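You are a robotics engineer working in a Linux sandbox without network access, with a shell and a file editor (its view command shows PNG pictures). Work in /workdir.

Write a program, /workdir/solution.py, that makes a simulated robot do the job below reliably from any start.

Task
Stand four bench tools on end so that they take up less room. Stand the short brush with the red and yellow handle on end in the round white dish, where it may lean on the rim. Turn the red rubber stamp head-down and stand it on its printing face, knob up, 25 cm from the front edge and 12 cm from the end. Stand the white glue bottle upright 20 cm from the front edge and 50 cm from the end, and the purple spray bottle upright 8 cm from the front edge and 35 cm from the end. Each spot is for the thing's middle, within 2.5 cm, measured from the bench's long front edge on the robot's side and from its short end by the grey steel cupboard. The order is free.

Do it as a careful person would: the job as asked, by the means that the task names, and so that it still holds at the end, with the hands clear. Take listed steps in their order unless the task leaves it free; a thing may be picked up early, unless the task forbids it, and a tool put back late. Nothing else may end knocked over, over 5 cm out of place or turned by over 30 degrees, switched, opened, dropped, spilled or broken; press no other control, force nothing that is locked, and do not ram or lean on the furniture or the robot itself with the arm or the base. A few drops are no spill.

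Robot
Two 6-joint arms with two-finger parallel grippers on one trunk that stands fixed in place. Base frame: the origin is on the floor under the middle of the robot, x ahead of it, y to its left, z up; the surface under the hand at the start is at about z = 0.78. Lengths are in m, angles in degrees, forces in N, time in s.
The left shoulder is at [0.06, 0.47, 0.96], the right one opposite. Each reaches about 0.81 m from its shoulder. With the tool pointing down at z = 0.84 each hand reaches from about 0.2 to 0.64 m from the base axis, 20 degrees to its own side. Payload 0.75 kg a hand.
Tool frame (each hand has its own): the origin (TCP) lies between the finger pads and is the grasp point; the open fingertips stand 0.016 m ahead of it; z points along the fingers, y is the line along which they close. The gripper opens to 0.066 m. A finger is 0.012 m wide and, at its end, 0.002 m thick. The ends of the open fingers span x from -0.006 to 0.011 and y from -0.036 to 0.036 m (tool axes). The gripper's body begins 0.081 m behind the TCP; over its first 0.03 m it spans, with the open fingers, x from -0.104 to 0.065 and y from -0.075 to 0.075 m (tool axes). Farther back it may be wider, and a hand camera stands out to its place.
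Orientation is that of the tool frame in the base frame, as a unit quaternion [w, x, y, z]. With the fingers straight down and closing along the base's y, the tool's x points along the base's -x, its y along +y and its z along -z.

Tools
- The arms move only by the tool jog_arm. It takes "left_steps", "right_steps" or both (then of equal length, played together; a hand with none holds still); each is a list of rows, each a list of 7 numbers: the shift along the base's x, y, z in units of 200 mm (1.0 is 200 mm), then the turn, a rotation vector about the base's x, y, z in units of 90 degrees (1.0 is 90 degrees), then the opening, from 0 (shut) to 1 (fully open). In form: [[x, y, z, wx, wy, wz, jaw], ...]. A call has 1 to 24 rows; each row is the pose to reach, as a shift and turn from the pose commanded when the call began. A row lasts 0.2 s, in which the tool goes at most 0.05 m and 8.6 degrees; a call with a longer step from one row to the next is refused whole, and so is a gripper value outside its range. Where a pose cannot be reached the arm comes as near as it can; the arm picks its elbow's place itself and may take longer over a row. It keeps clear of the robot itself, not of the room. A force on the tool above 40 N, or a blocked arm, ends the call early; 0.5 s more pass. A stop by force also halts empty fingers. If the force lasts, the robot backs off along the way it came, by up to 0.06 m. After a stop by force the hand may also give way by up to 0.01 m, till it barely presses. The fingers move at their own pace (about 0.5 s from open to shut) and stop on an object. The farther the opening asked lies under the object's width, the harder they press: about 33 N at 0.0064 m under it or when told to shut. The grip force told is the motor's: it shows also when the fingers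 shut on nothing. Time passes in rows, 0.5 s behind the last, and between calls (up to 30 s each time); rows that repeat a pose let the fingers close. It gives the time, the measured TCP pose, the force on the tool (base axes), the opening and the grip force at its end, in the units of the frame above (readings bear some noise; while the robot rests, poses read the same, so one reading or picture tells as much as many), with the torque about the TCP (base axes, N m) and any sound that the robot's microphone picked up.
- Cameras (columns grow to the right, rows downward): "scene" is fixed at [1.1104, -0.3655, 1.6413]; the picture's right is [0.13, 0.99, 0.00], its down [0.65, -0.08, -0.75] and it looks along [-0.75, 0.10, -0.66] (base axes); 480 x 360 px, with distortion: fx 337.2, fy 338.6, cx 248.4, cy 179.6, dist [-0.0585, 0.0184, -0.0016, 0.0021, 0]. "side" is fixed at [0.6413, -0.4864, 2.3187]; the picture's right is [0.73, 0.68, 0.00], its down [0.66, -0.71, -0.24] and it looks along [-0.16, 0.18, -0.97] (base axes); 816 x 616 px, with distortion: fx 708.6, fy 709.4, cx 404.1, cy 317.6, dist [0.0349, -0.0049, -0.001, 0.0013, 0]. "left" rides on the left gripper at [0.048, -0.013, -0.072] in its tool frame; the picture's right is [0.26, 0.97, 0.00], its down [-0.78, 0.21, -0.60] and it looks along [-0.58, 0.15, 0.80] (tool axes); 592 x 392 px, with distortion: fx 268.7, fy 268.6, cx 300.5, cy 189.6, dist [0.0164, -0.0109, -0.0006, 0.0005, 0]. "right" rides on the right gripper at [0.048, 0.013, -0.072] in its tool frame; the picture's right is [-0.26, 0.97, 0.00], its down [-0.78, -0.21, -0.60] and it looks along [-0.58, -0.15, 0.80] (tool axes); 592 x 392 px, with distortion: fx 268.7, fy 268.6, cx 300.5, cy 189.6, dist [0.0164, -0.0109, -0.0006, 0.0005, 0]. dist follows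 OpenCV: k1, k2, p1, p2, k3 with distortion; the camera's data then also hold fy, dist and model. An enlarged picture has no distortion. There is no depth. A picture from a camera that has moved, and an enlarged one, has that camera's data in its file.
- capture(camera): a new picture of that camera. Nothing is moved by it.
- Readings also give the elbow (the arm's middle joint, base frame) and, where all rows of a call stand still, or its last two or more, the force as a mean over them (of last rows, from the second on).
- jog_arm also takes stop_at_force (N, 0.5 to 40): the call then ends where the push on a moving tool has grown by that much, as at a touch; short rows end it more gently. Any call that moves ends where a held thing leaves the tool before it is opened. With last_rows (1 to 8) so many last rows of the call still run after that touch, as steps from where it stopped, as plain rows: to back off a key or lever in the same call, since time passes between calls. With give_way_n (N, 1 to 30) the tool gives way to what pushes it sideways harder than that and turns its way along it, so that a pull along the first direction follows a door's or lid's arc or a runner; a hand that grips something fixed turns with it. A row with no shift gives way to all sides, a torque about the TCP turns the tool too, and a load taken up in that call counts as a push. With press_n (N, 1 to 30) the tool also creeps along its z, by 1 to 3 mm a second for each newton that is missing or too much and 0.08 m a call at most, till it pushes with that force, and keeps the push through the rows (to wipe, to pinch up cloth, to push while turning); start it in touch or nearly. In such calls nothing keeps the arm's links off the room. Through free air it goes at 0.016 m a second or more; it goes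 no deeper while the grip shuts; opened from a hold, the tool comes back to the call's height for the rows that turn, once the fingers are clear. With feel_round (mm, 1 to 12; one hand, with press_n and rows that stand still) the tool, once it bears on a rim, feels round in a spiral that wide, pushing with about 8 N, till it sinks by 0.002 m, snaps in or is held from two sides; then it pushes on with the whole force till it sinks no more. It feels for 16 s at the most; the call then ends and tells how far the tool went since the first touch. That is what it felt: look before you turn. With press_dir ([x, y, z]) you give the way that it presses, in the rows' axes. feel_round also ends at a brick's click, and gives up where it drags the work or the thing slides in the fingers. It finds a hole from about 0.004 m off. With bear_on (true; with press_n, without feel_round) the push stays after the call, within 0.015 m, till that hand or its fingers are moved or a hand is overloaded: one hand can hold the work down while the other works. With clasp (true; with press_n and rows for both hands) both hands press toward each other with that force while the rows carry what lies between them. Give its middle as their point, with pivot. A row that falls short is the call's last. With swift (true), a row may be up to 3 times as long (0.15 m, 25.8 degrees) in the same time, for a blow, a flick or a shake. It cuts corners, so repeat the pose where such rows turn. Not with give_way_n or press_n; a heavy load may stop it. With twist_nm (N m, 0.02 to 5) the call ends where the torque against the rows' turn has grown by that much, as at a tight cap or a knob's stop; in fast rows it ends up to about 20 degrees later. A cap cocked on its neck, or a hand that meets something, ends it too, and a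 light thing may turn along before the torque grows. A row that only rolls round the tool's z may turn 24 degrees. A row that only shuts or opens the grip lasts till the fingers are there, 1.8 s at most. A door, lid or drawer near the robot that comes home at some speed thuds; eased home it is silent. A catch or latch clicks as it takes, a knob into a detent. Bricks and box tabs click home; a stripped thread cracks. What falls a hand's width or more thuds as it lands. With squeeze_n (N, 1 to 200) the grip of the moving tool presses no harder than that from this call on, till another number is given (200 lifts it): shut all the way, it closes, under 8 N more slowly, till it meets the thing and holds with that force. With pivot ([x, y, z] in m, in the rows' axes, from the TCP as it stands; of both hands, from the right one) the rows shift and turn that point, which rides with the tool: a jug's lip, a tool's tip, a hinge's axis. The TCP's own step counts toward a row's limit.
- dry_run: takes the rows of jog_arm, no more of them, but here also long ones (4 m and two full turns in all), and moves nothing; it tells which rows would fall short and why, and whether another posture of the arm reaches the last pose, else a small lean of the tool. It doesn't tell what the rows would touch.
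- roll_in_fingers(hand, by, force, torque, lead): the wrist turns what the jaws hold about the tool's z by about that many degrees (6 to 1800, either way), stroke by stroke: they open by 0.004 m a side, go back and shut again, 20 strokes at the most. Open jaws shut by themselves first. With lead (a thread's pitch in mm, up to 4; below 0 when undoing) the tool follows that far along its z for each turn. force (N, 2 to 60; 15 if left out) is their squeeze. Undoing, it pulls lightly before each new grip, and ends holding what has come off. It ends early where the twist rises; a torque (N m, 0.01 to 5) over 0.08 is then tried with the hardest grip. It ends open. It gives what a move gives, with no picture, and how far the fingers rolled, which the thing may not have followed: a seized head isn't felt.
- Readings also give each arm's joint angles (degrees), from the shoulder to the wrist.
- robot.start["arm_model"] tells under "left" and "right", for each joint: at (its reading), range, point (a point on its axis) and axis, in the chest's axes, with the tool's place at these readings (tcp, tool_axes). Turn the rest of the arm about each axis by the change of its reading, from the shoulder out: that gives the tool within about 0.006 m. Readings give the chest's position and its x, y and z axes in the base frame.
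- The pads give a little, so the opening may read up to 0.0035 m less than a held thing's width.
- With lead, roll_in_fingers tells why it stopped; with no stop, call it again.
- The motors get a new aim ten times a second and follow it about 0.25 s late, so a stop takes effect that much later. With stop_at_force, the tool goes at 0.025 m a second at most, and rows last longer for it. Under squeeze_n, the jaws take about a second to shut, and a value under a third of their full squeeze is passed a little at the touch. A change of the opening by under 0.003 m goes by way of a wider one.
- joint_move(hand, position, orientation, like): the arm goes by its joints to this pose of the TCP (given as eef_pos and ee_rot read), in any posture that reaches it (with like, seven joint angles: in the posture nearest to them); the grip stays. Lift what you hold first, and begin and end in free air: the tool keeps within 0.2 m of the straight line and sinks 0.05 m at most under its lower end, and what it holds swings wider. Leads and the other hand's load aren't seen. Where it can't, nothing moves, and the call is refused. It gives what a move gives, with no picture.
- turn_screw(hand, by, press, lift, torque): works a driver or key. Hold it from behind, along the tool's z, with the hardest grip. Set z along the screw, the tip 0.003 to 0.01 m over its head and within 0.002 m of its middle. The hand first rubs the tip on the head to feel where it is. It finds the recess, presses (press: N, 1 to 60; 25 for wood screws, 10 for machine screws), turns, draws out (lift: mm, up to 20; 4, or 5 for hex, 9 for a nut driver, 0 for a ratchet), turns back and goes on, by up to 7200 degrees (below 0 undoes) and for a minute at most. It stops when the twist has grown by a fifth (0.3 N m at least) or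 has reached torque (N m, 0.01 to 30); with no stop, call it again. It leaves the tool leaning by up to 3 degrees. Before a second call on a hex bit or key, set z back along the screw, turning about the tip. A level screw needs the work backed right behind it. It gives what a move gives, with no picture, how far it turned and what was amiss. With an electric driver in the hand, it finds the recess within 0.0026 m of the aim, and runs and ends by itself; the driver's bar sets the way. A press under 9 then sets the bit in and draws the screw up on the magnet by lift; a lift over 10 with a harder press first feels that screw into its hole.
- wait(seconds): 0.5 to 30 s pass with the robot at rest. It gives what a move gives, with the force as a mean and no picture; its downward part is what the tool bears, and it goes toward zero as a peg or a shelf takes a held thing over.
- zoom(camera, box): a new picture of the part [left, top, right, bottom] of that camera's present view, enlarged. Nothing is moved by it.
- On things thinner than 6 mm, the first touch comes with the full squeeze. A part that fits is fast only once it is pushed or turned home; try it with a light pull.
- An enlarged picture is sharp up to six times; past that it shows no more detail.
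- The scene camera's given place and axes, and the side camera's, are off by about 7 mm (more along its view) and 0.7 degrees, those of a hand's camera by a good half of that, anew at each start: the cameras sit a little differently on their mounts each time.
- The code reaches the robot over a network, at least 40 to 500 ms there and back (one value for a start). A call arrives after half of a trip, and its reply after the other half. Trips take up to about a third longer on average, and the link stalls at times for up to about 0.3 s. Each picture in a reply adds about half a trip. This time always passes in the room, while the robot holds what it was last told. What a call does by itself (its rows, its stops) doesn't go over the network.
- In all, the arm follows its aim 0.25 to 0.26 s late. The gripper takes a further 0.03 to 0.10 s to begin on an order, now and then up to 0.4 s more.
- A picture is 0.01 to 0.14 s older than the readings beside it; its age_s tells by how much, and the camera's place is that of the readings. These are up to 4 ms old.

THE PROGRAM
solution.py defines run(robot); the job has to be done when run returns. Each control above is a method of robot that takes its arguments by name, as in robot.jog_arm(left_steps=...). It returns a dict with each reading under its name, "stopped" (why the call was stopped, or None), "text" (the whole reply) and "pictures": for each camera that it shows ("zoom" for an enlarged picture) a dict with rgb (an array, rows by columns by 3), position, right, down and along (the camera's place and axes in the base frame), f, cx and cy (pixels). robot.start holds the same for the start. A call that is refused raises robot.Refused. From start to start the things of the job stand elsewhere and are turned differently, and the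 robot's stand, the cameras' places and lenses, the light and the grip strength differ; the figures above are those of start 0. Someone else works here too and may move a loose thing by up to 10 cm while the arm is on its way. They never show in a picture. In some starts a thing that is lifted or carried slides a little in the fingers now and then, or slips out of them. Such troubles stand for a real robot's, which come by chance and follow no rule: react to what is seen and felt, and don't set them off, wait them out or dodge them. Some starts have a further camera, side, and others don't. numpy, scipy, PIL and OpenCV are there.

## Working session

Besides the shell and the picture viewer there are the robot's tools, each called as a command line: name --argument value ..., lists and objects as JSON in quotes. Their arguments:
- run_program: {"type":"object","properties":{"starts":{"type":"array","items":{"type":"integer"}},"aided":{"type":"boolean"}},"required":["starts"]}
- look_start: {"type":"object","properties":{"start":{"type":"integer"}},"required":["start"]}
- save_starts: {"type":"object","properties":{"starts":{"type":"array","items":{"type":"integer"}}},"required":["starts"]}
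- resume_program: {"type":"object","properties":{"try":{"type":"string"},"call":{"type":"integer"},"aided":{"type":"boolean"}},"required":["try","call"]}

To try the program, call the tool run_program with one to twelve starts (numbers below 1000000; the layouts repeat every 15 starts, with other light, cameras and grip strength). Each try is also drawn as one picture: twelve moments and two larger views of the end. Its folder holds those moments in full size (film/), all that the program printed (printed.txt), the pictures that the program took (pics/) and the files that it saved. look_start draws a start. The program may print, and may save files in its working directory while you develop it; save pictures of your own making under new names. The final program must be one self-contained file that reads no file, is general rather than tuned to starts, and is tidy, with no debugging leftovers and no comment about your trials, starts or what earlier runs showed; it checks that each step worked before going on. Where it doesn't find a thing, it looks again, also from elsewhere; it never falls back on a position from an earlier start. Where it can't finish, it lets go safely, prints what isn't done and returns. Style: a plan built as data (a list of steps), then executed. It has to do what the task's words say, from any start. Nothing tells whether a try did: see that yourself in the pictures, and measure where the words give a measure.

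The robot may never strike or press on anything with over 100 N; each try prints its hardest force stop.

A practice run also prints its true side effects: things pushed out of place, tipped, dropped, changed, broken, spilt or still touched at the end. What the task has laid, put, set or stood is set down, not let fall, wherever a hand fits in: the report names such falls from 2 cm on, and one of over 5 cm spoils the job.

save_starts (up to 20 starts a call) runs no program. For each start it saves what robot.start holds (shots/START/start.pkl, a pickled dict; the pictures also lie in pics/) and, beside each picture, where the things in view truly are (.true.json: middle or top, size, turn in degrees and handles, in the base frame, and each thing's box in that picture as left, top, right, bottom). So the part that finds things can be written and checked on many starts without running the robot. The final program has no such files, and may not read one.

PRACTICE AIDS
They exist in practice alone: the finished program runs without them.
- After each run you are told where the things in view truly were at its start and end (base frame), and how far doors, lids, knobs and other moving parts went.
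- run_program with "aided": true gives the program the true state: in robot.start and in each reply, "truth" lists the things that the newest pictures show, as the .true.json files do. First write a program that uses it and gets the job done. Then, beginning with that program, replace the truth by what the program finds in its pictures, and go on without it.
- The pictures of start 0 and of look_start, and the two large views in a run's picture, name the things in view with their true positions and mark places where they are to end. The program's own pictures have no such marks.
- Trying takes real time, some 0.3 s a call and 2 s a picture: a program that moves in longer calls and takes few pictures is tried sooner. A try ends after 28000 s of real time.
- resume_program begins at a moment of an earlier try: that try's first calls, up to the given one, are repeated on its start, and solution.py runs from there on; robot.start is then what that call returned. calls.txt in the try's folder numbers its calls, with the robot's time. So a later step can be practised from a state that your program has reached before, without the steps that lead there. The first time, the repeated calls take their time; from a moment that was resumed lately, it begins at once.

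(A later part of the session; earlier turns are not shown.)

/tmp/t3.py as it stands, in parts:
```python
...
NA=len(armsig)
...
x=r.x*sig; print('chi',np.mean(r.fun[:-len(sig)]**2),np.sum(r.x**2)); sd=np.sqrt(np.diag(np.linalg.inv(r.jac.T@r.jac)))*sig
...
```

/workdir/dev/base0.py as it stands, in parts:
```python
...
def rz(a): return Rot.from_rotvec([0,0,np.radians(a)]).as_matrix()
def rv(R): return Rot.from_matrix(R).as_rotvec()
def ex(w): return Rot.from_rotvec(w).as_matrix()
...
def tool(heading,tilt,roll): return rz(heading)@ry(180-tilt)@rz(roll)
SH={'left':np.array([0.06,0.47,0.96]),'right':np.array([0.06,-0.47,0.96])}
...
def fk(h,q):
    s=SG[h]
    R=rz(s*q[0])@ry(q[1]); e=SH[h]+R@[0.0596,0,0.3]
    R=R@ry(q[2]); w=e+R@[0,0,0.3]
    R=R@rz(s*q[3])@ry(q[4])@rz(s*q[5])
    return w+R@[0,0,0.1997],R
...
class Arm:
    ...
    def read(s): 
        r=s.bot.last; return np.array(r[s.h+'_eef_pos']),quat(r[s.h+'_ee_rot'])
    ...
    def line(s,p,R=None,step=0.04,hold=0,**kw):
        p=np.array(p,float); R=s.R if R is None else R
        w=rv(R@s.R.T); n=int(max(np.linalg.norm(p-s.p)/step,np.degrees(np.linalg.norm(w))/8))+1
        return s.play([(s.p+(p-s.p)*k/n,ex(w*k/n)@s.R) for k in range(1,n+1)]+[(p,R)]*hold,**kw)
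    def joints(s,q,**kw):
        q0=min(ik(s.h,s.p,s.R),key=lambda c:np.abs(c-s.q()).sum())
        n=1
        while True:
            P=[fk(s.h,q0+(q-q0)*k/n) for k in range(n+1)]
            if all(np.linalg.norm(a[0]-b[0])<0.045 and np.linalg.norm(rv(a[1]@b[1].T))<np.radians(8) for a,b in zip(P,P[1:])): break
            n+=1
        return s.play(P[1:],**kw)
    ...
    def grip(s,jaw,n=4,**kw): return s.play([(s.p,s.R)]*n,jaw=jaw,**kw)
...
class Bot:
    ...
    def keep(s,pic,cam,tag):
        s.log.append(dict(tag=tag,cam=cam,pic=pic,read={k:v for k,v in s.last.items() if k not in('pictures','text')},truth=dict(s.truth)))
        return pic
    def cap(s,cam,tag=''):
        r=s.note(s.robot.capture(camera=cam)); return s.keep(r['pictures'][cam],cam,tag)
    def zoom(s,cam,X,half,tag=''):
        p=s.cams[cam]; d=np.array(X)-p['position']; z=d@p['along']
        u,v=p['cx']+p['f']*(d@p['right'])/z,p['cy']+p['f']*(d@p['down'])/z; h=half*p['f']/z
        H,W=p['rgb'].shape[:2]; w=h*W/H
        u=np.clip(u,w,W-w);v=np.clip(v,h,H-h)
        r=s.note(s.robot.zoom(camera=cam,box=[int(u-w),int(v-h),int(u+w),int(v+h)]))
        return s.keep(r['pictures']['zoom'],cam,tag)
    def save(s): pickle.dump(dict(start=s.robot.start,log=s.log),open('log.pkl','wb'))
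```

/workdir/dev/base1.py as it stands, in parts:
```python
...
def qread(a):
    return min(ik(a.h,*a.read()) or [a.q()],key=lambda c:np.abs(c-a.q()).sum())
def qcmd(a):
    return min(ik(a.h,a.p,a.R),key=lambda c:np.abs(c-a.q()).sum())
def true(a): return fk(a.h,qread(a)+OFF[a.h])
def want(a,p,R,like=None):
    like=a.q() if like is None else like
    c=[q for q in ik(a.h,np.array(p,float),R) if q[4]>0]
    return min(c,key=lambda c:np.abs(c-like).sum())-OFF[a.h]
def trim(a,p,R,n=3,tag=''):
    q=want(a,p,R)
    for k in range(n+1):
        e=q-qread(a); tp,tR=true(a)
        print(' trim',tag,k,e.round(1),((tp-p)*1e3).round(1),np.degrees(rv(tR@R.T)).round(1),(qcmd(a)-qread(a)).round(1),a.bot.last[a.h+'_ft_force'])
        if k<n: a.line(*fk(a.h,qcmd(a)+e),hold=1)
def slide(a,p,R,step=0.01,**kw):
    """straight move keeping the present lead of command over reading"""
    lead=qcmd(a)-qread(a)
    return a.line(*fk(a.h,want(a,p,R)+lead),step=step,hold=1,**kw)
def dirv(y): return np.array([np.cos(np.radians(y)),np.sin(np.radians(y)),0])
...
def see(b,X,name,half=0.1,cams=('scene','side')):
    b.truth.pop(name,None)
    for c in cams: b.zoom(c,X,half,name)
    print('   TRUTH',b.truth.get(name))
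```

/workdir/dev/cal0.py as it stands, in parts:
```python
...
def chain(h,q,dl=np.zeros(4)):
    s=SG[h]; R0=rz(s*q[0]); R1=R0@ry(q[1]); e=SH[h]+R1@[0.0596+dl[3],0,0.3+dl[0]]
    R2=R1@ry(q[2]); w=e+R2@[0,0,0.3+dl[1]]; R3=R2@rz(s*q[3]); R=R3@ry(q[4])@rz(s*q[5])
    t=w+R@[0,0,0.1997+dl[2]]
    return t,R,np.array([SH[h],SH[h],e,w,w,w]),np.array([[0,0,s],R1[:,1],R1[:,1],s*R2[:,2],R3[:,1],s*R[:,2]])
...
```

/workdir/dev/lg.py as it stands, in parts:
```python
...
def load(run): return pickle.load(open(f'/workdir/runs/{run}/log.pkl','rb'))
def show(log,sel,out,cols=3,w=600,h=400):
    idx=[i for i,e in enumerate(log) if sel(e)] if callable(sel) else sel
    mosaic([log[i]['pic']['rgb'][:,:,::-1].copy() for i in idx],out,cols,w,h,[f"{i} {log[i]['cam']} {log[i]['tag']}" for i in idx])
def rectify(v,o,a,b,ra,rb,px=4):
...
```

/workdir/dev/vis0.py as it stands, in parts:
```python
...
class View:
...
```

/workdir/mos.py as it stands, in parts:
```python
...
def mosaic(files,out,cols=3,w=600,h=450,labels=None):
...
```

View /workdir/v/a.png

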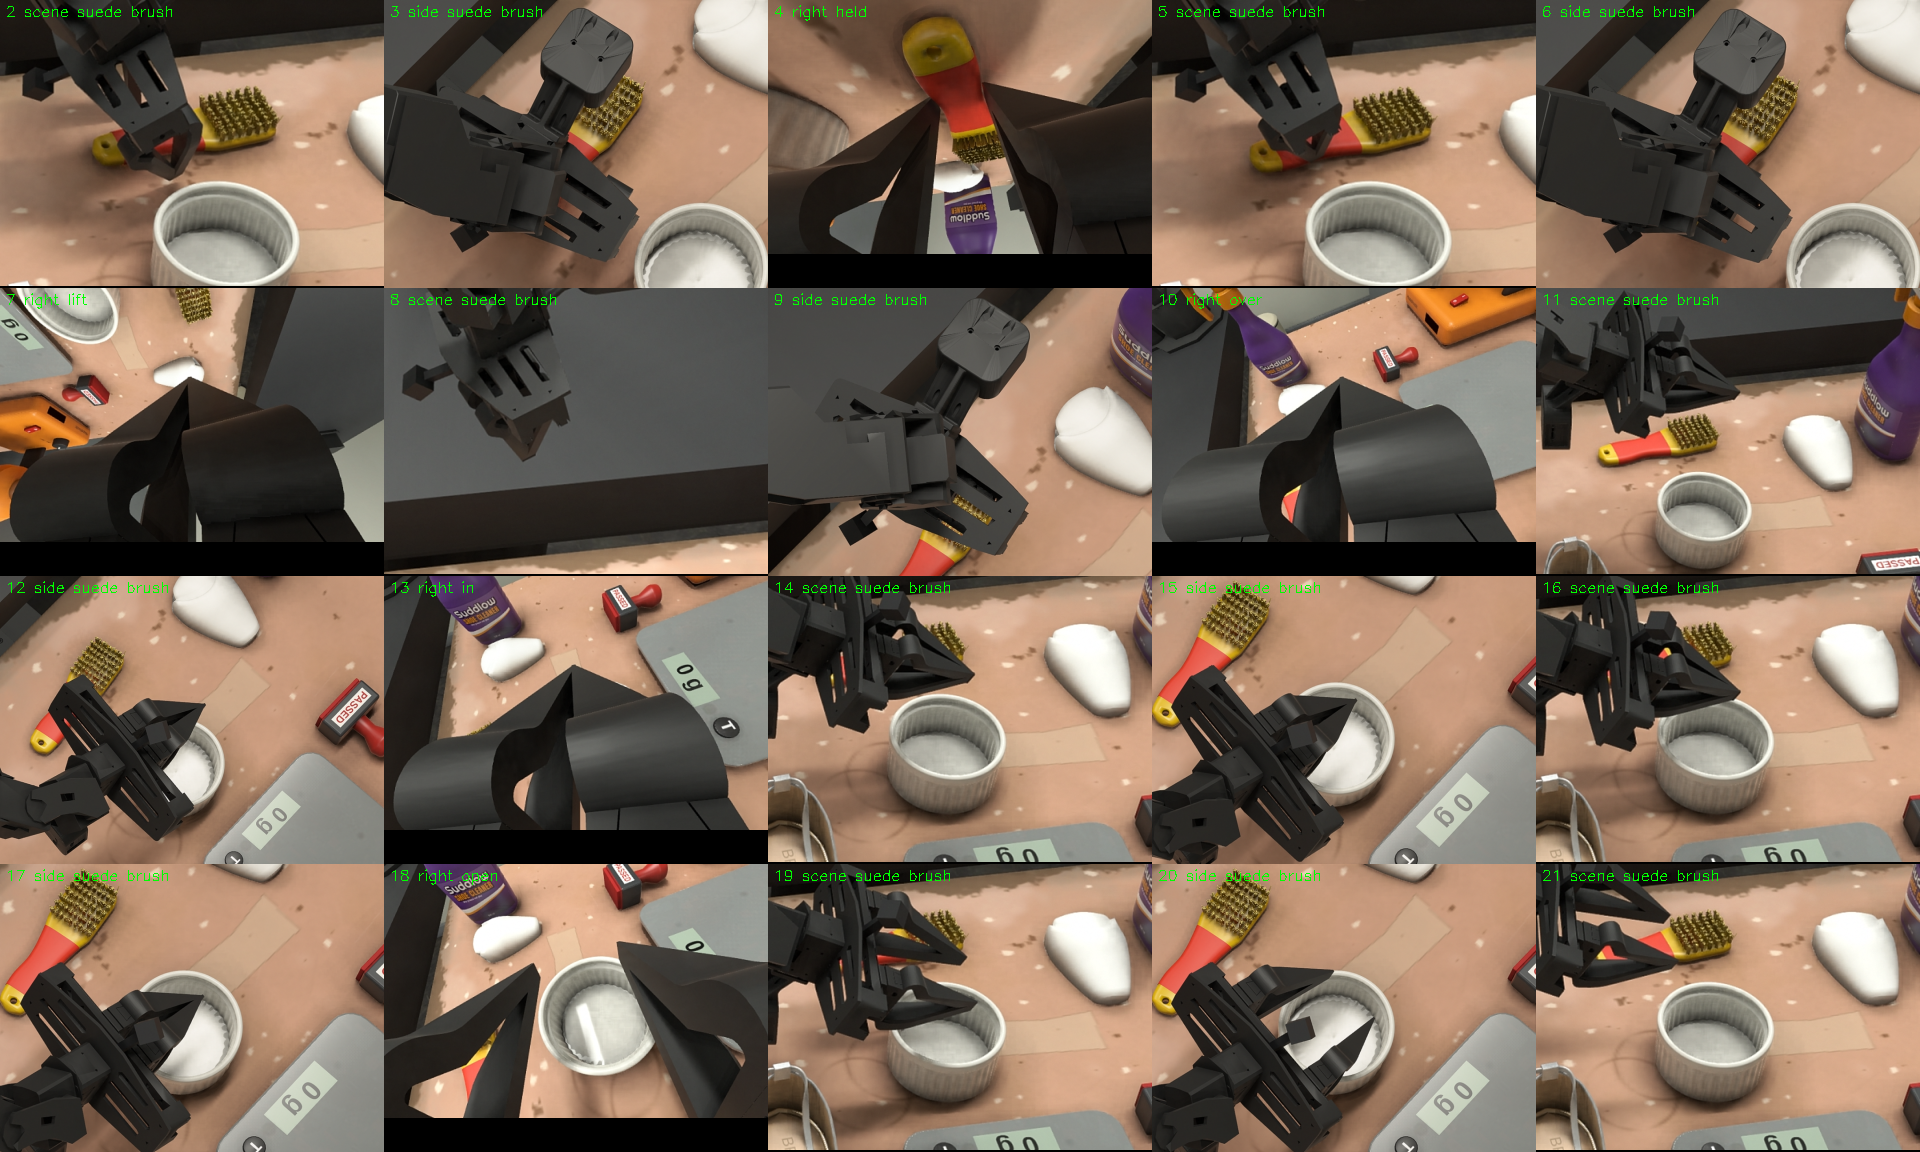

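```bash
cd /workdir; cat >> /tmp/t3.py <<'E'
def toolpose(v,x,k):
    a=x[12:12+NA] if v['cam']=='left' else x[12+NA:12+2*NA]
    y=x[12+2*NA+6*k:][:6]
    t,R,_,_=chain(v['cam'],v['q']+a[:6]+a[6:12]*v['tau']+y,a[18:22])
    B=ex(a[25:28]); return SH[v['cam']]+B@(t-SH[v['cam']])+a[22:25],B@R
pickle.dump({v['i']:toolpose(v,x,k) for k,v in enumerate(H)},open('/tmp/tools.pkl','wb'))
E
python3 /tmp/t3.py 0.001 | head -12; cat > /tmp/t4.py <<'E'
import sys; sys.path.insert(0,'/workdir')
from dev.lg import *
from dev.cal0 import *
P=pickle.load(open('/tmp/poses.pkl','rb')); T=pickle.load(open('/tmp/tools.pkl','rb')); L=load('005_start0')['log']
def V(i,j):
    v=View(L[i]['pic']); v.p,v.R=P[j]; v.rgb=(255*(v.rgb/255.)**0.5).astype(np.uint8); return v
ims=[]
for i,k,y in ((36,35,0.033),(39,38,0.033),(39,38,-0.033),(35,35,0.033),(35,35,-0.033),(38,38,0.033)):
    p,R=T[k]; ims.append(rectify(V(i,2 if i!=k else k),p+R[:,1]*y,R[:,0],R[:,2],(-50,50),(-90,30),5))
mosaic(ims,'v/a.png',3,500,600)
E
python3 /tmp/t4.py
```

```text
left [ 48.28 -13.07 -72.29] [0.27 0.52 0.28]
right [ 48.66  12.58 -72.93] [0.68 0.47 0.61]
chi 0.5057431769642098 46.855131144939065
scene [-6.43 -2.04 -5.5 ] [-0.63 -0.22 -1.28] [2.27 2.72 1.78]
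side [-2.78 -2.85  1.36] [ 0.16 -0.04 -0.31] [2.12 2.19 3.2 ]
left off [ 1.53  0.23 -0.02 -3.62 -0.46 -2.35] sag [ 0.    0.06 -0.11  0.23 -0.07 -0.1 ] mount [2.18 2.36 0.99] [-0.02 -0.19 -0.  ] 
   len [ 0.69  0.64  0.11  0.14 -0.28 -0.85  0.19] [ 0.16 -0.14 -0.01]
left off [0.23 0.56 1.3  0.18 0.1  0.42] sag [0.5  0.07 0.32 0.31 0.3  0.48] mount [0.43 0.55 1.17] [0.08 0.09 0.39] 
   len [0.85 0.91 0.95 0.99 0.98 0.93 0.87] [0.16 0.16 0.17]
right off [-0.06  0.15  0.03 -1.57  2.02 -2.24] sag [ 0.    0.01 -0.02 -0.01 -0.38  0.03] mount [-1.19  1.11  1.54] [ 0.02  0.13 -0.06] 
   len [ 0.86  1.    0.17  0.17  0.47  0.95 -0.2 ] [-0.02 -0.03 -0.  ]
right off [0.25 0.47 1.49 0.17 0.24 0.44] sag [0.5  0.05 0.37 0.45 0.39 0.49] mount [0.37 0.47 1.26] [0.07 0.07 0.39] 
```

View /workdir/v/a.png

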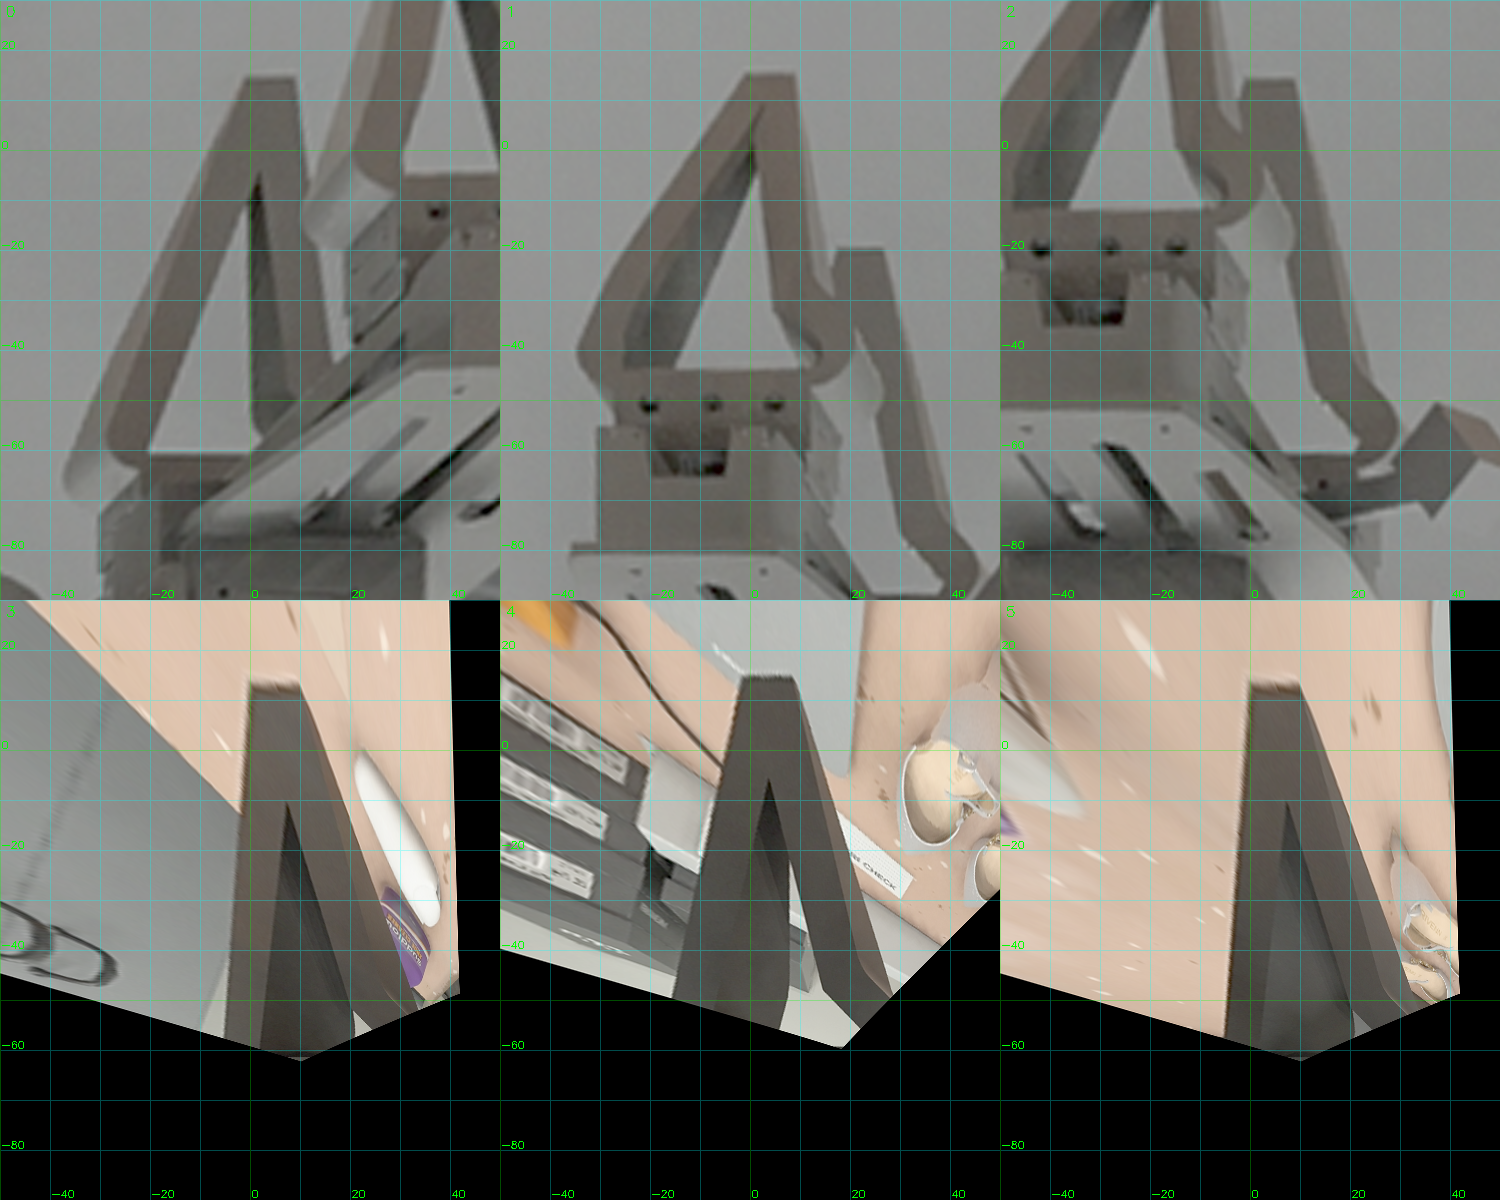

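```bash
cd /workdir; python3 - <<'E'
s=open('dev/base1.py').read()
s=s.replace("print(' trim',tag,k,e.round(1),((tp-p)*1e3).round(1),np.degrees(rv(tR@R.T)).round(1),(qcmd(a)-qread(a)).round(1),a.bot.last[a.h+'_ft_force'])","if k==n: print(' trim',tag,((tp-p)*1e3).round(1),np.degrees(rv(tR@R.T)).round(1),a.bot.last[a.h+'_ft_force'],a.bot.last[a.h+'_grip_width'])")
s=s.replace("print('   TRUTH',b.truth.get(name))","t=b.truth.get(name); print('   TRUTH',t and [t[k] for k in ('centre','yaw','tilt','foot_top_z')])")
open('dev/base1.py','w').write(s)
E
cat > dev/e2.py <<'E'
def run(robot):
    b=Bot(robot); L,A=b.left,b.right
    for a in (L,A):
        a.line(a.p+[0,0,1.12-a.p[2]])
    L.joints(np.array([-20,-30,90,0,100,0.]))
    t=b.truth['suede brush']; c=np.array(t['centre']); h=dirv(t['yaw']); S=('scene',)
    al=15
    R=tool(t['yaw'],al,0); p=c-0.030*h; p[2]=0.78+0.015*np.cos(np.radians(al))+0.009*np.sin(np.radians(al))
    A.joints(want(A,p+Z*0.2,R))
    A.line(*fk('right',want(A,p+Z*0.02,R)))
    trim(A,p+Z*0.02,R,2)
    slide(A,p+Z*0.008,R); trim(A,p+Z*0.008,R,1)
    for k in range(8):
        A.line(A.p-Z*0.002,hold=1); trim(A,p,R,0)
    A.grip(0,5); trim(A,p,R,0,'shut'); b.cap('right','held'); see(b,c,'suede brush',0.07,S)
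    gp,gR=true(A)
    B=rz(t['yaw']); rel_p=gR.T@(np.array(b.truth['suede brush']['centre'])-gp); rel_R=gR.T@B
    A.line(A.p+Z*0.04,step=0.005); trim(A,p,R,0); see(b,c+Z*0.02,'suede brush',0.07,S)
    A.line(A.p+Z*0.16,step=0.02); trim(A,p,R,0); see(b,c+Z*0.2,'suede brush',0.07,S)
    dish=np.array(b.truth['dip dish']['top'])
    hd=80
    Bw=np.array([-Z,np.cross(-dirv(hd),-Z),-dirv(hd)]).T
    R2=Bw@rel_R.T; p2=dish+Z*0.066-R2@rel_p
    q=want(A,p2+Z*0.09,R2); print(q)
    A.joints(q); trim(A,p2+Z*0.09,R2,2); b.cap('right','over'); see(b,dish+Z*0.15,'suede brush',0.1)
    slide(A,p2+Z*0.01,R2); trim(A,p2+Z*0.01,R2,2); b.cap('right','in'); see(b,dish+Z*0.07,'suede brush',0.1)
    for k in range(7):
        A.line(A.p-Z*0.003,hold=1); trim(A,p2,R2,0)
    see(b,dish+Z*0.07,'suede brush',0.1,S)
    A.grip(0.7,5); b.cap('right','open'); see(b,dish+Z*0.07,'suede brush',0.1,S)
    A.line(A.p-A.R[:,2]*0.06+Z*0.03,step=0.01); robot.wait(seconds=10); see(b,dish+Z*0.07,'suede brush',0.1)
    b.save()
E
cat dev/base0.py dev/base1.py dev/e2.py > solution.py
```

```text
(no output)
```

run_program --starts '[0]' --aided true

```text
start 0: the program ran to its end; ended at 68 s after 52 calls; force stops 0; side effects: none; picture: runs/007_start0/film.png
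truly, at the start (base frame, m): suede brush middle [0.285, -0.028, 0.79], turned 98.0 degrees; dip dish top [0.413, -0.041, 0.788], turned -18.0 degrees; shoe cleaner spray middle [0.298, 0.197, 0.892], turned 0.0 degrees; bench end top [0.37, 0.11, 0.78], turned -90.0 degrees; pre-inked stamp middle [0.516, 0.121, 0.795], turned -91.0 degrees; glue bottle middle [0.321, -0.323, 0.867], turned -21.0 degrees; packing strip top [0.34, -0.47, 0.78], turned -90.0 degrees; shoe cleaner spray trigger middle [0.267, 0.197, 0.96], turned to -0.0 degrees (shut 0.0, open 20.0); solid toe form middle [0.326, 0.12, 0.796], turned -90.0 degrees; short end of the ankle strap middle [0.511, -0.179, 0.866]; short end of the ankle strap middle [0.512, -0.267, 0.866]; dipping dish middle [0.413, -0.041, 0.803], turned -18.0 degrees; ankle strap middle [0.548, -0.212, 0.843]; ankle strap middle [0.544, -0.303, 0.841]; silver left shoe ankle chain middle [0.569, -0.219, 0.827], turned to 0.0 degrees (shut -70.0, open 70.0); parcel scale tare button middle [0.514, -0.07, 0.799], slid to -0.0 (shut 0.0, open 0.002)
truly, at the end (base frame, m): suede brush middle [0.419, -0.035, 0.854], turned 85.0 degrees; dip dish top [0.413, -0.041, 0.788], turned -18.0 degrees; shoe cleaner spray middle [0.298, 0.197, 0.892], turned 0.0 degrees; bench end top [0.37, 0.11, 0.78], turned -90.0 degrees; pre-inked stamp middle [0.516, 0.121, 0.795], turned -91.0 degrees; glue bottle middle [0.321, -0.323, 0.867], turned -21.0 degrees; packing strip top [0.34, -0.47, 0.78], turned -90.0 degrees; dipping dish middle [0.413, -0.041, 0.803], turned -18.0 degrees; short end of the ankle strap middle [0.511, -0.179, 0.866]; parcel scale tare button middle [0.514, -0.07, 0.799], slid to -0.0 (shut 0.0, open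 0.002); ankle strap middle [0.548, -0.212, 0.843]; short end of the ankle strap middle [0.512, -0.267, 0.866]; left party shoe middle [0.611, -0.185, 0.834], turned -86.0 degrees; silver left shoe ankle chain middle [0.569, -0.219, 0.827], turned to 0.0 degrees (shut -70.0, open 70.0); silver right shoe ankle chain middle [0.568, -0.252, 0.827], turned to 0.0 degrees (shut -70.0, open 70.0); parcel scale middle [0.6, -0.015, 0.789], turned -90.0 degrees
truly, parts that move: shoe cleaner spray trigger turns from 0 (shut) to 20 (open) degrees: -0 at the start, -0 to -0 on the way, -0 at the end; silver left shoe ankle chain turns from -70 (shut) to 70 (open) degrees: 0 at the start, 0 to 0 on the way, 0 at the end; parcel scale tare button slides from 0 (shut) to 2 (open) mm: -0 at the start, -0 to -0 on the way, -0 at the end; silver right shoe ankle chain turns from -70 (shut) to 70 (open) degrees: 0 at the start, 0 to 0 on the way, 0 at the end
 trim  [-1.2 -0.3 -1.5] [0.2 0.2 0.1] [0.8, 1.6, 4.1] 0.0661
 trim  [ 0.2 -1.  -0.8] [-0.2 -0.  -0.1] [-2.1, -4.4, 3.4] 0.0661
 trim  [ 0.  -1.1  5.5] [-0.3  0.1 -0.3] [-1.8, -2.3, 4.6] 0.0661
 trim  [-0.1 -1.   3.4] [-0.3  0.1 -0.3] [0.0, -1.8, 5.6] 0.0661
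 trim  [ 0.2 -0.8  2.3] [-0.4  0.  -0.4] [0.6, -0.2, 4.5] 0.0661
 trim  [0.3 0.1 1.3] [-0.2 -0.1 -0.5] [2.3, 1.7, 5.7] 0.0661
 trim  [-0.1 -0.   0.4] [-0.1 -0.  -0.4] [0.4, -1.8, 9.9] 0.0661
 trim  [-0.1  0.1  0.3] [ 0.  -0.1 -0.2] [1.9, -0.5, 11.8] 0.0661
 trim  [-0.1  0.1  0.3] [ 0.2  0.1 -0. ] [3.9, 1.0, 17.6] 0.0661
 trim  [0.  0.1 0.3] [ 0.3  0.  -0. ] [3.6, -1.1, 20.3] 0.0661
 trim shut [-1.1  1.2  0.1] [ 0.5  0.1 -0.3] [-0.7, -4.0, 17.5] 0.0258
   TRUTH [[0.287, -0.027, 0.79], 99.0, 0, [0.78, 0.801]]
 trim  [-6.3 -7.7 10.9] [-2.3  1.3 -0.1] [-1.3, -1.1, -9.3] 0.0258
   TRUTH [[0.282, -0.036, 0.8], 99.0, 2, [0.788, 0.812]]
 trim  [  1.5  -1.1 168.8] [-2.5  1.  -1.1] [0.0, -1.5, -9.4] 0.0258
   TRUTH [[0.29, -0.03, 0.958], 98.0, 2, [0.946, 0.97]]
[ 35.7987  21.2811 108.007  110.669   43.4622  51.7862]
 trim  [ 1.1 -1.5 -2.4] [-0.1  0.6 -0.6] [-2.0, -1.8, 1.2] 0.0258
   TRUTH [[0.42, -0.037, 0.946], -100.0, 89, [0.88, 1.013]]
 trim  [ 0.   0.6 -0.7] [ 0.  -0.2 -0. ] [3.3, 2.3, 4.2] 0.0258
   TRUTH [[0.42, -0.035, 0.869], -57.0, 89, [0.803, 0.935]]
 trim  [0.1 0.7 7.8] [ 0.4 -0.4 -0.1] [3.2, 2.3, 5.4] 0.0258
 trim  [-0.1  0.3  5.3] [ 0.3 -0.4 -0.2] [3.9, 1.3, 4.7] 0.0258
 trim  [-1.   0.9  1.2] [ 0.3 -0.2 -0.2] [0.6, -0.3, 5.8] 0.0258
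 trim  [-1.5  0.7 -1. ] [ 0.3 -0.2  0. ] [1.7, 0.7, 5.1] 0.0258
 trim  [-1.7  0.5 -4.2] [ 0.4 -0.3 -0. ] [0.9, 0.8, 5.0] 0.0258
 trim  [-1.5  0.7 -4.9] [ 0.6 -0.1 -0.2] [-5.3, -3.5, 8.3] 0.0258
 trim  [-1.2  1.  -5.1] [ 1.  -0.  -0.3] [-8.1, -6.9, 11.3] 0.0258
   TRUTH [[0.418, -0.034, 0.854], -49.0, 90, [0.788, 0.92]]
   TRUTH [[0.419, -0.035, 0.854], 85.0, 90, [0.788, 0.92]]
   TRUTH [[0.419, -0.035, 0.854], 85.0, 90, [0.788, 0.92]]
```

```bash
cd /workdir; d=$(ls -d runs/* | tail -1); python3 -c "
from dev.lg import *
L=load('$(basename $d)')['log']
show(L,list(range(0,min(len(L),16))),'v/a.png',5,384,288)
"
```

```text
(no output)
```

View /workdir/v/a.png

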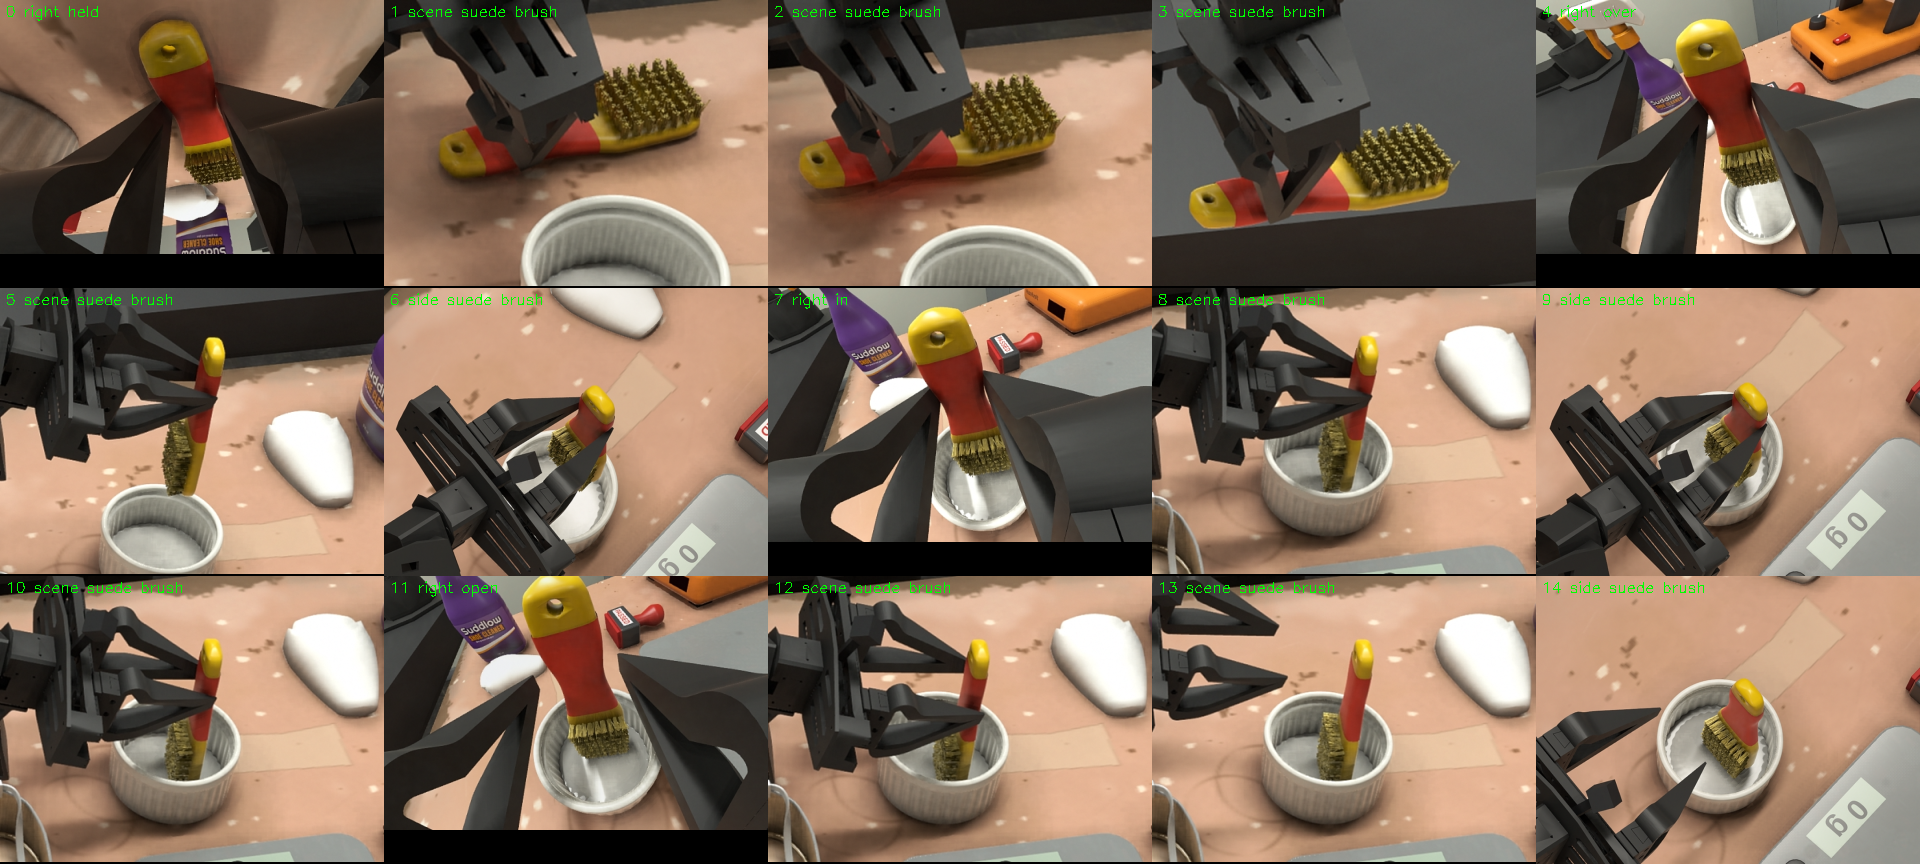

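```bash
cd /workdir; cat > dev/e3.py <<'E'
def down(A,p,R,n=8):
    for k in range(n):
        A.line(A.p-Z*0.003,hold=1); trim(A,p,R,0)
def run(robot):
    b=Bot(robot); L,A=b.left,b.right; S=('scene',)
    for a in (L,A):
        q=a.q(); q[1]-=20; a.joints(q)
    L.joints(np.array([-20,-30,90,0,100,0.]))
    R=tool(90,40,0)
    A.joints(want(A,[0.29,-0.04,1.05],R)); A.line(*fk('right',want(A,[0.29,-0.04,0.89],R))); b.cap('right','hand')
    b.keep(robot.zoom(camera='right',box=[130,40,470,265])['pictures']['zoom'],'right','hz')
    A.line(A.p+Z*0.16)
    t=b.truth['glue bottle']; c=np.array(t['centre'])
    p=np.array([c[0],c[1],0.78+0.148]); R=tool(t['yaw'],0,0); p=p-R[:,0]*0.003
    A.joints(want(A,p+Z*0.12,R)); A.line(*fk('right',want(A,p+Z*0.05,R))); trim(A,p+Z*0.05,R,2); b.cap('right','hand')
    slide(A,p,R); trim(A,p,R,1); b.cap('right','hand'); A.grip(0,5); trim(A,p,R,0,'shut'); see(b,c+Z*0.03,'glue bottle',0.12,S)
    slide(A,p+Z*0.03,R); trim(A,p+Z*0.03,R,1); see(b,c+Z*0.03,'glue bottle',0.12,S); b.cap('right','hand')
    R=tool(-45,0,0); p=np.array([0.4,-0.15,p[2]])
    A.line(*fk('right',want(A,p+Z*0.03,R))); trim(A,p+Z*0.012,R,2); see(b,p-Z*0.03,'glue bottle',0.12,S)
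    down(A,p,R); A.grip(1,4); A.line(A.p+Z*0.1,step=0.02); see(b,p-Z*0.05,'glue bottle',0.12)
    R=tool(45,20,0); p=np.array([0.27,-0.28,0.88]); A.joints(want(A,p+Z*0.15,R)); A.line(*fk('right',want(A,p,R))); b.cap('right','hand')
    A.line(A.p+Z*0.2); A.joints(np.array([-20,-30,90,0,100,0.]))
    A=L
    t=b.truth['shoe cleaner spray']; c=np.array(t['centre'])
    p=np.array([c[0]+0.008,c[1],0.78+0.19]); R=tool(t['yaw'],0,0); p=p-R[:,0]*0.003
    A.joints(want(A,p+Z*0.13,R)); A.line(*fk(A.h,want(A,p+Z*0.07,R))); trim(A,p+Z*0.07,R,2); b.cap(A.h,'hand')
    slide(A,p,R); trim(A,p,R,1); b.cap(A.h,'hand'); A.grip(0,5); trim(A,p,R,0,'shut'); see(b,c+Z*0.03,'shoe cleaner spray',0.14,S)
    slide(A,p+Z*0.05,R); trim(A,p+Z*0.05,R,0);trim(A,p+Z*0.05,R,1); see(b,c+Z*0.05,'shoe cleaner spray',0.14,S); b.cap(A.h,'hand')
    R=tool(-70,0,0); p=np.array([0.4,0.25,p[2]])
    A.line(*fk(A.h,want(A,p+Z*0.05,R))); trim(A,p+Z*0.012,R,2); see(b,p-Z*0.06,'shoe cleaner spray',0.14,S)
    down(A,p,R,10); A.grip(1,4); A.line(A.p+Z*0.1,step=0.02); see(b,p-Z*0.08,'shoe cleaner spray',0.14)
    b.save()
E
cat dev/base0.py dev/base1.py dev/e3.py > solution.py
```

```text
(no output)
```

run_program --starts '[0]' --aided true

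```text
start 0: the program ran to its end; ended at 87 s after 75 calls; force stops 0; side effects: none; picture: runs/008_start0/film.png
truly, at the start (base frame, m): suede brush middle [0.285, -0.028, 0.79], turned 98.0 degrees; dip dish top [0.413, -0.041, 0.788], turned -18.0 degrees; shoe cleaner spray middle [0.298, 0.197, 0.892], turned 0.0 degrees; bench end top [0.37, 0.11, 0.78], turned -90.0 degrees; pre-inked stamp middle [0.516, 0.121, 0.795], turned -91.0 degrees; glue bottle middle [0.321, -0.323, 0.867], turned -21.0 degrees; packing strip top [0.34, -0.47, 0.78], turned -90.0 degrees; shoe cleaner spray trigger middle [0.267, 0.197, 0.96], turned to -0.0 degrees (shut 0.0, open 20.0); solid toe form middle [0.326, 0.12, 0.796], turned -90.0 degrees; short end of the ankle strap middle [0.511, -0.179, 0.866]; short end of the ankle strap middle [0.512, -0.267, 0.866]; dipping dish middle [0.413, -0.041, 0.803], turned -18.0 degrees; ankle strap middle [0.548, -0.212, 0.843]; ankle strap middle [0.544, -0.303, 0.841]; silver left shoe ankle chain middle [0.569, -0.219, 0.827], turned to 0.0 degrees (shut -70.0, open 70.0); parcel scale tare button middle [0.514, -0.07, 0.799], slid to -0.0 (shut 0.0, open 0.002)
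truly, at the end (base frame, m): suede brush middle [0.285, -0.028, 0.79], turned 98.0 degrees; dip dish top [0.413, -0.041, 0.788], turned -18.0 degrees; shoe cleaner spray middle [0.399, 0.26, 0.892], turned -71.0 degrees; bench end top [0.37, 0.11, 0.78], turned -90.0 degrees; pre-inked stamp middle [0.516, 0.121, 0.795], turned -91.0 degrees; glue bottle middle [0.404, -0.138, 0.867], turned -44.0 degrees; packing strip top [0.34, -0.47, 0.78], turned -90.0 degrees; shoe cleaner spray trigger middle [0.389, 0.289, 0.96], turned to -0.0 degrees (shut 0.0, open 20.0); solid toe form middle [0.326, 0.12, 0.796], turned -90.0 degrees; heat dial middle [0.638, 0.235, 0.84], turned to -45.0 degrees (shut -45.0, open 45.0); blower switch middle [0.639, 0.16, 0.836], turned to -12.0 degrees (shut -12.0, open 12.0); blower head middle [0.728, 0.2, 0.945], turned to -0.0 degrees (shut -30.0, open 25.0); hot-air blower middle [0.695, 0.2, 0.872], turned -90.0 degrees; dipping dish middle [0.413, -0.041, 0.803], turned -18.0 degrees; blower fan middle [0.781, 0.2, 0.945], turned to 0.0 degrees (shut 0.0, open 360.0); parcel scale middle [0.6, -0.015, 0.789], turned -90.0 degrees
truly, parts that move: shoe cleaner spray trigger turns from 0 (shut) to 20 (open) degrees: -0 at the start, -0 to -0 on the way, -0 at the end; silver left shoe ankle chain turns from -70 (shut) to 70 (open) degrees: 0 at the start, 0 to 0 on the way, 0 at the end; parcel scale tare button slides from 0 (shut) to 2 (open) mm: -0 at the start, -0 to -0 on the way, -0 at the end; silver right shoe ankle chain turns from -70 (shut) to 70 (open) degrees: 0 at the start, 0 to 0 on the way, 0 at the end; heat dial turns from -45 (shut) to 45 (open) degrees: -45 at the start, -45 to -45 on the way, -45 at the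 end; blower switch turns from -12 (shut) to 12 (open) degrees: -12 at the start, -12 to -12 on the way, -12 at the end; blower head turns from -30 (shut) to 25 (open) degrees: -0 at the start, -0 to -0 on the way, -0 at the end; blower fan turns from 0 (shut) to 360 (open) degrees: 0 at the start, 0 to 0 on the way, 0 at the end
 trim  [-1.2 -0.2 -2.7] [-0.1  0.2 -0.1] [-6.0, -1.5, -1.2] 0.0661
 trim  [-0.9 -0.8 -0.3] [ 0.   0.1 -0.1] [3.2, 2.8, 6.8] 0.0661
 trim shut [-0.5 -0.9 -0.5] [-0.   0.  -0.1] [-1.0, -1.8, 6.5] 0.0291
   TRUTH [[0.322, -0.32, 0.868], -21.0, 2, [0.78, 0.956]]
 trim  [-0.1  0.5  0.3] [-0.1  0.1  0.2] [2.2, -0.1, -8.6] 0.0291
   TRUTH [[0.322, -0.319, 0.899], -20.0, 2, [0.811, 0.987]]
 trim  [ 2.9  2.7 -0.3] [ 0.1 -0.4  0. ] [6.5, 6.1, 1.6] 0.0291
   TRUTH [[0.402, -0.139, 0.88], -45.0, 1, [0.792, 0.968]]
 trim  [ 3.   2.6 10. ] [ 0.1 -0.6  0. ] [5.2, 5.6, 2.5] 0.0291
 trim  [3.2 2.7 8.2] [ 0.2 -0.6  0. ] [5.3, 4.0, 2.5] 0.0291
 trim  [2.7 2.3 4.2] [ 0.4 -0.7  0. ] [4.4, 4.5, 3.1] 0.0291
 trim  [2.9 2.1 2.1] [ 0.5 -0.7  0. ] [4.1, 3.5, 3.9] 0.0291
 trim  [3.3 2.4 0.2] [ 0.6 -0.9  0. ] [3.3, 3.1, 2.9] 0.0291
 trim  [ 3.7  2.5 -1. ] [ 0.7 -0.9  0. ] [4.3, 5.4, 9.3] 0.0291
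 trim  [ 4.   2.1 -1.1] [ 0.8 -1.   0.2] [8.8, 7.9, 14.4] 0.0291
 trim  [ 5.1  3.2 -1.4] [ 1.1 -1.2  0.2] [8.0, 6.4, 16.6] 0.0291
   TRUTH [[0.404, -0.138, 0.867], -44.0, 0, [0.78, 0.955]]
 trim  [-0.   0.3 -1. ] [-0.   0.1  0. ] [-5.3, 6.5, -0.9] 0.0661
 trim  [-0.6 -0.7 -1.4] [-0.1 -0.4 -0.1] [2.4, -3.3, 5.6] 0.0661
 trim shut [-0.6 -0.4 -1.7] [-0.3 -0.1  0.1] [-1.9, 2.2, 1.5] 0.0325
   TRUTH [[0.297, 0.196, 0.893], 0.0, 1, [0.78, 1.005]]
 trim  [  0.3   0.6 -14.6] [1.7 1.5 0.1] [-2.7, 2.7, -13.2] 0.0325
 trim  [ 1.6 -0.3 -4.8] [0.8 0.5 0. ] [2.6, -1.4, -12.5] 0.0325
   TRUTH [[0.299, 0.197, 0.94], 0.0, 2, [0.826, 1.053]]
 trim  [ 1.1 -0.2 -0.8] [ 0.1 -0.1 -0.3] [-2.2, 2.7, -2.9] 0.0325
   TRUTH [[0.398, 0.259, 0.906], -70.0, 1, [0.793, 1.019]]
 trim  [ 0.6 -0.1 10.1] [ 0.2  0.  -0.3] [2.0, 0.0, 1.9] 0.0325
 trim  [ 0.5 -0.8  8. ] [ 0.1  0.  -0.4] [1.7, -0.8, 1.9] 0.0325
 trim  [ 0.7 -1.   4.7] [ 0.3  0.1 -0.4] [2.2, -0.8, 1.7] 0.0325
 trim  [ 0.3 -0.6  1.9] [ 0.2  0.1 -0.3] [1.8, -0.6, 2.0] 0.0325
 trim  [ 0.6 -1.1 -1.9] [ 0.3  0.1 -0.4] [1.5, -0.5, 0.6] 0.0325
 trim  [ 1.4 -1.8 -2. ] [-0.1 -0.2 -0.5] [8.8, -4.7, 13.9] 0.0325
 trim  [ 1.3 -1.5 -2.1] [-0.1 -0.5 -0.4] [9.2, -5.0, 16.4] 0.0325
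 trim  [ 1.8 -1.7 -2.5] [-0.4 -1.  -0.5] [7.4, -4.9, 17.2] 0.0325
 trim  [ 3.1 -1.2 -2.6] [-0.6 -1.2 -0.4] [7.1, -3.0, 20.2] 0.0325
 trim  [ 3.2 -1.1 -2.8] [-0.8 -1.5 -0.4] [5.9, -3.3, 23.5] 0.0325
   TRUTH [[0.399, 0.26, 0.892], -71.0, 0, [0.78, 1.005]]
```

```bash
cd /workdir; d=$(ls -d runs/* | tail -1); python3 -c "
from dev.lg import *
L=load('$(basename $d)')['log']
show(L,list(range(0,min(len(L),20))),'v/a.png',5,384,288)
"
```

```text
(no output)
```

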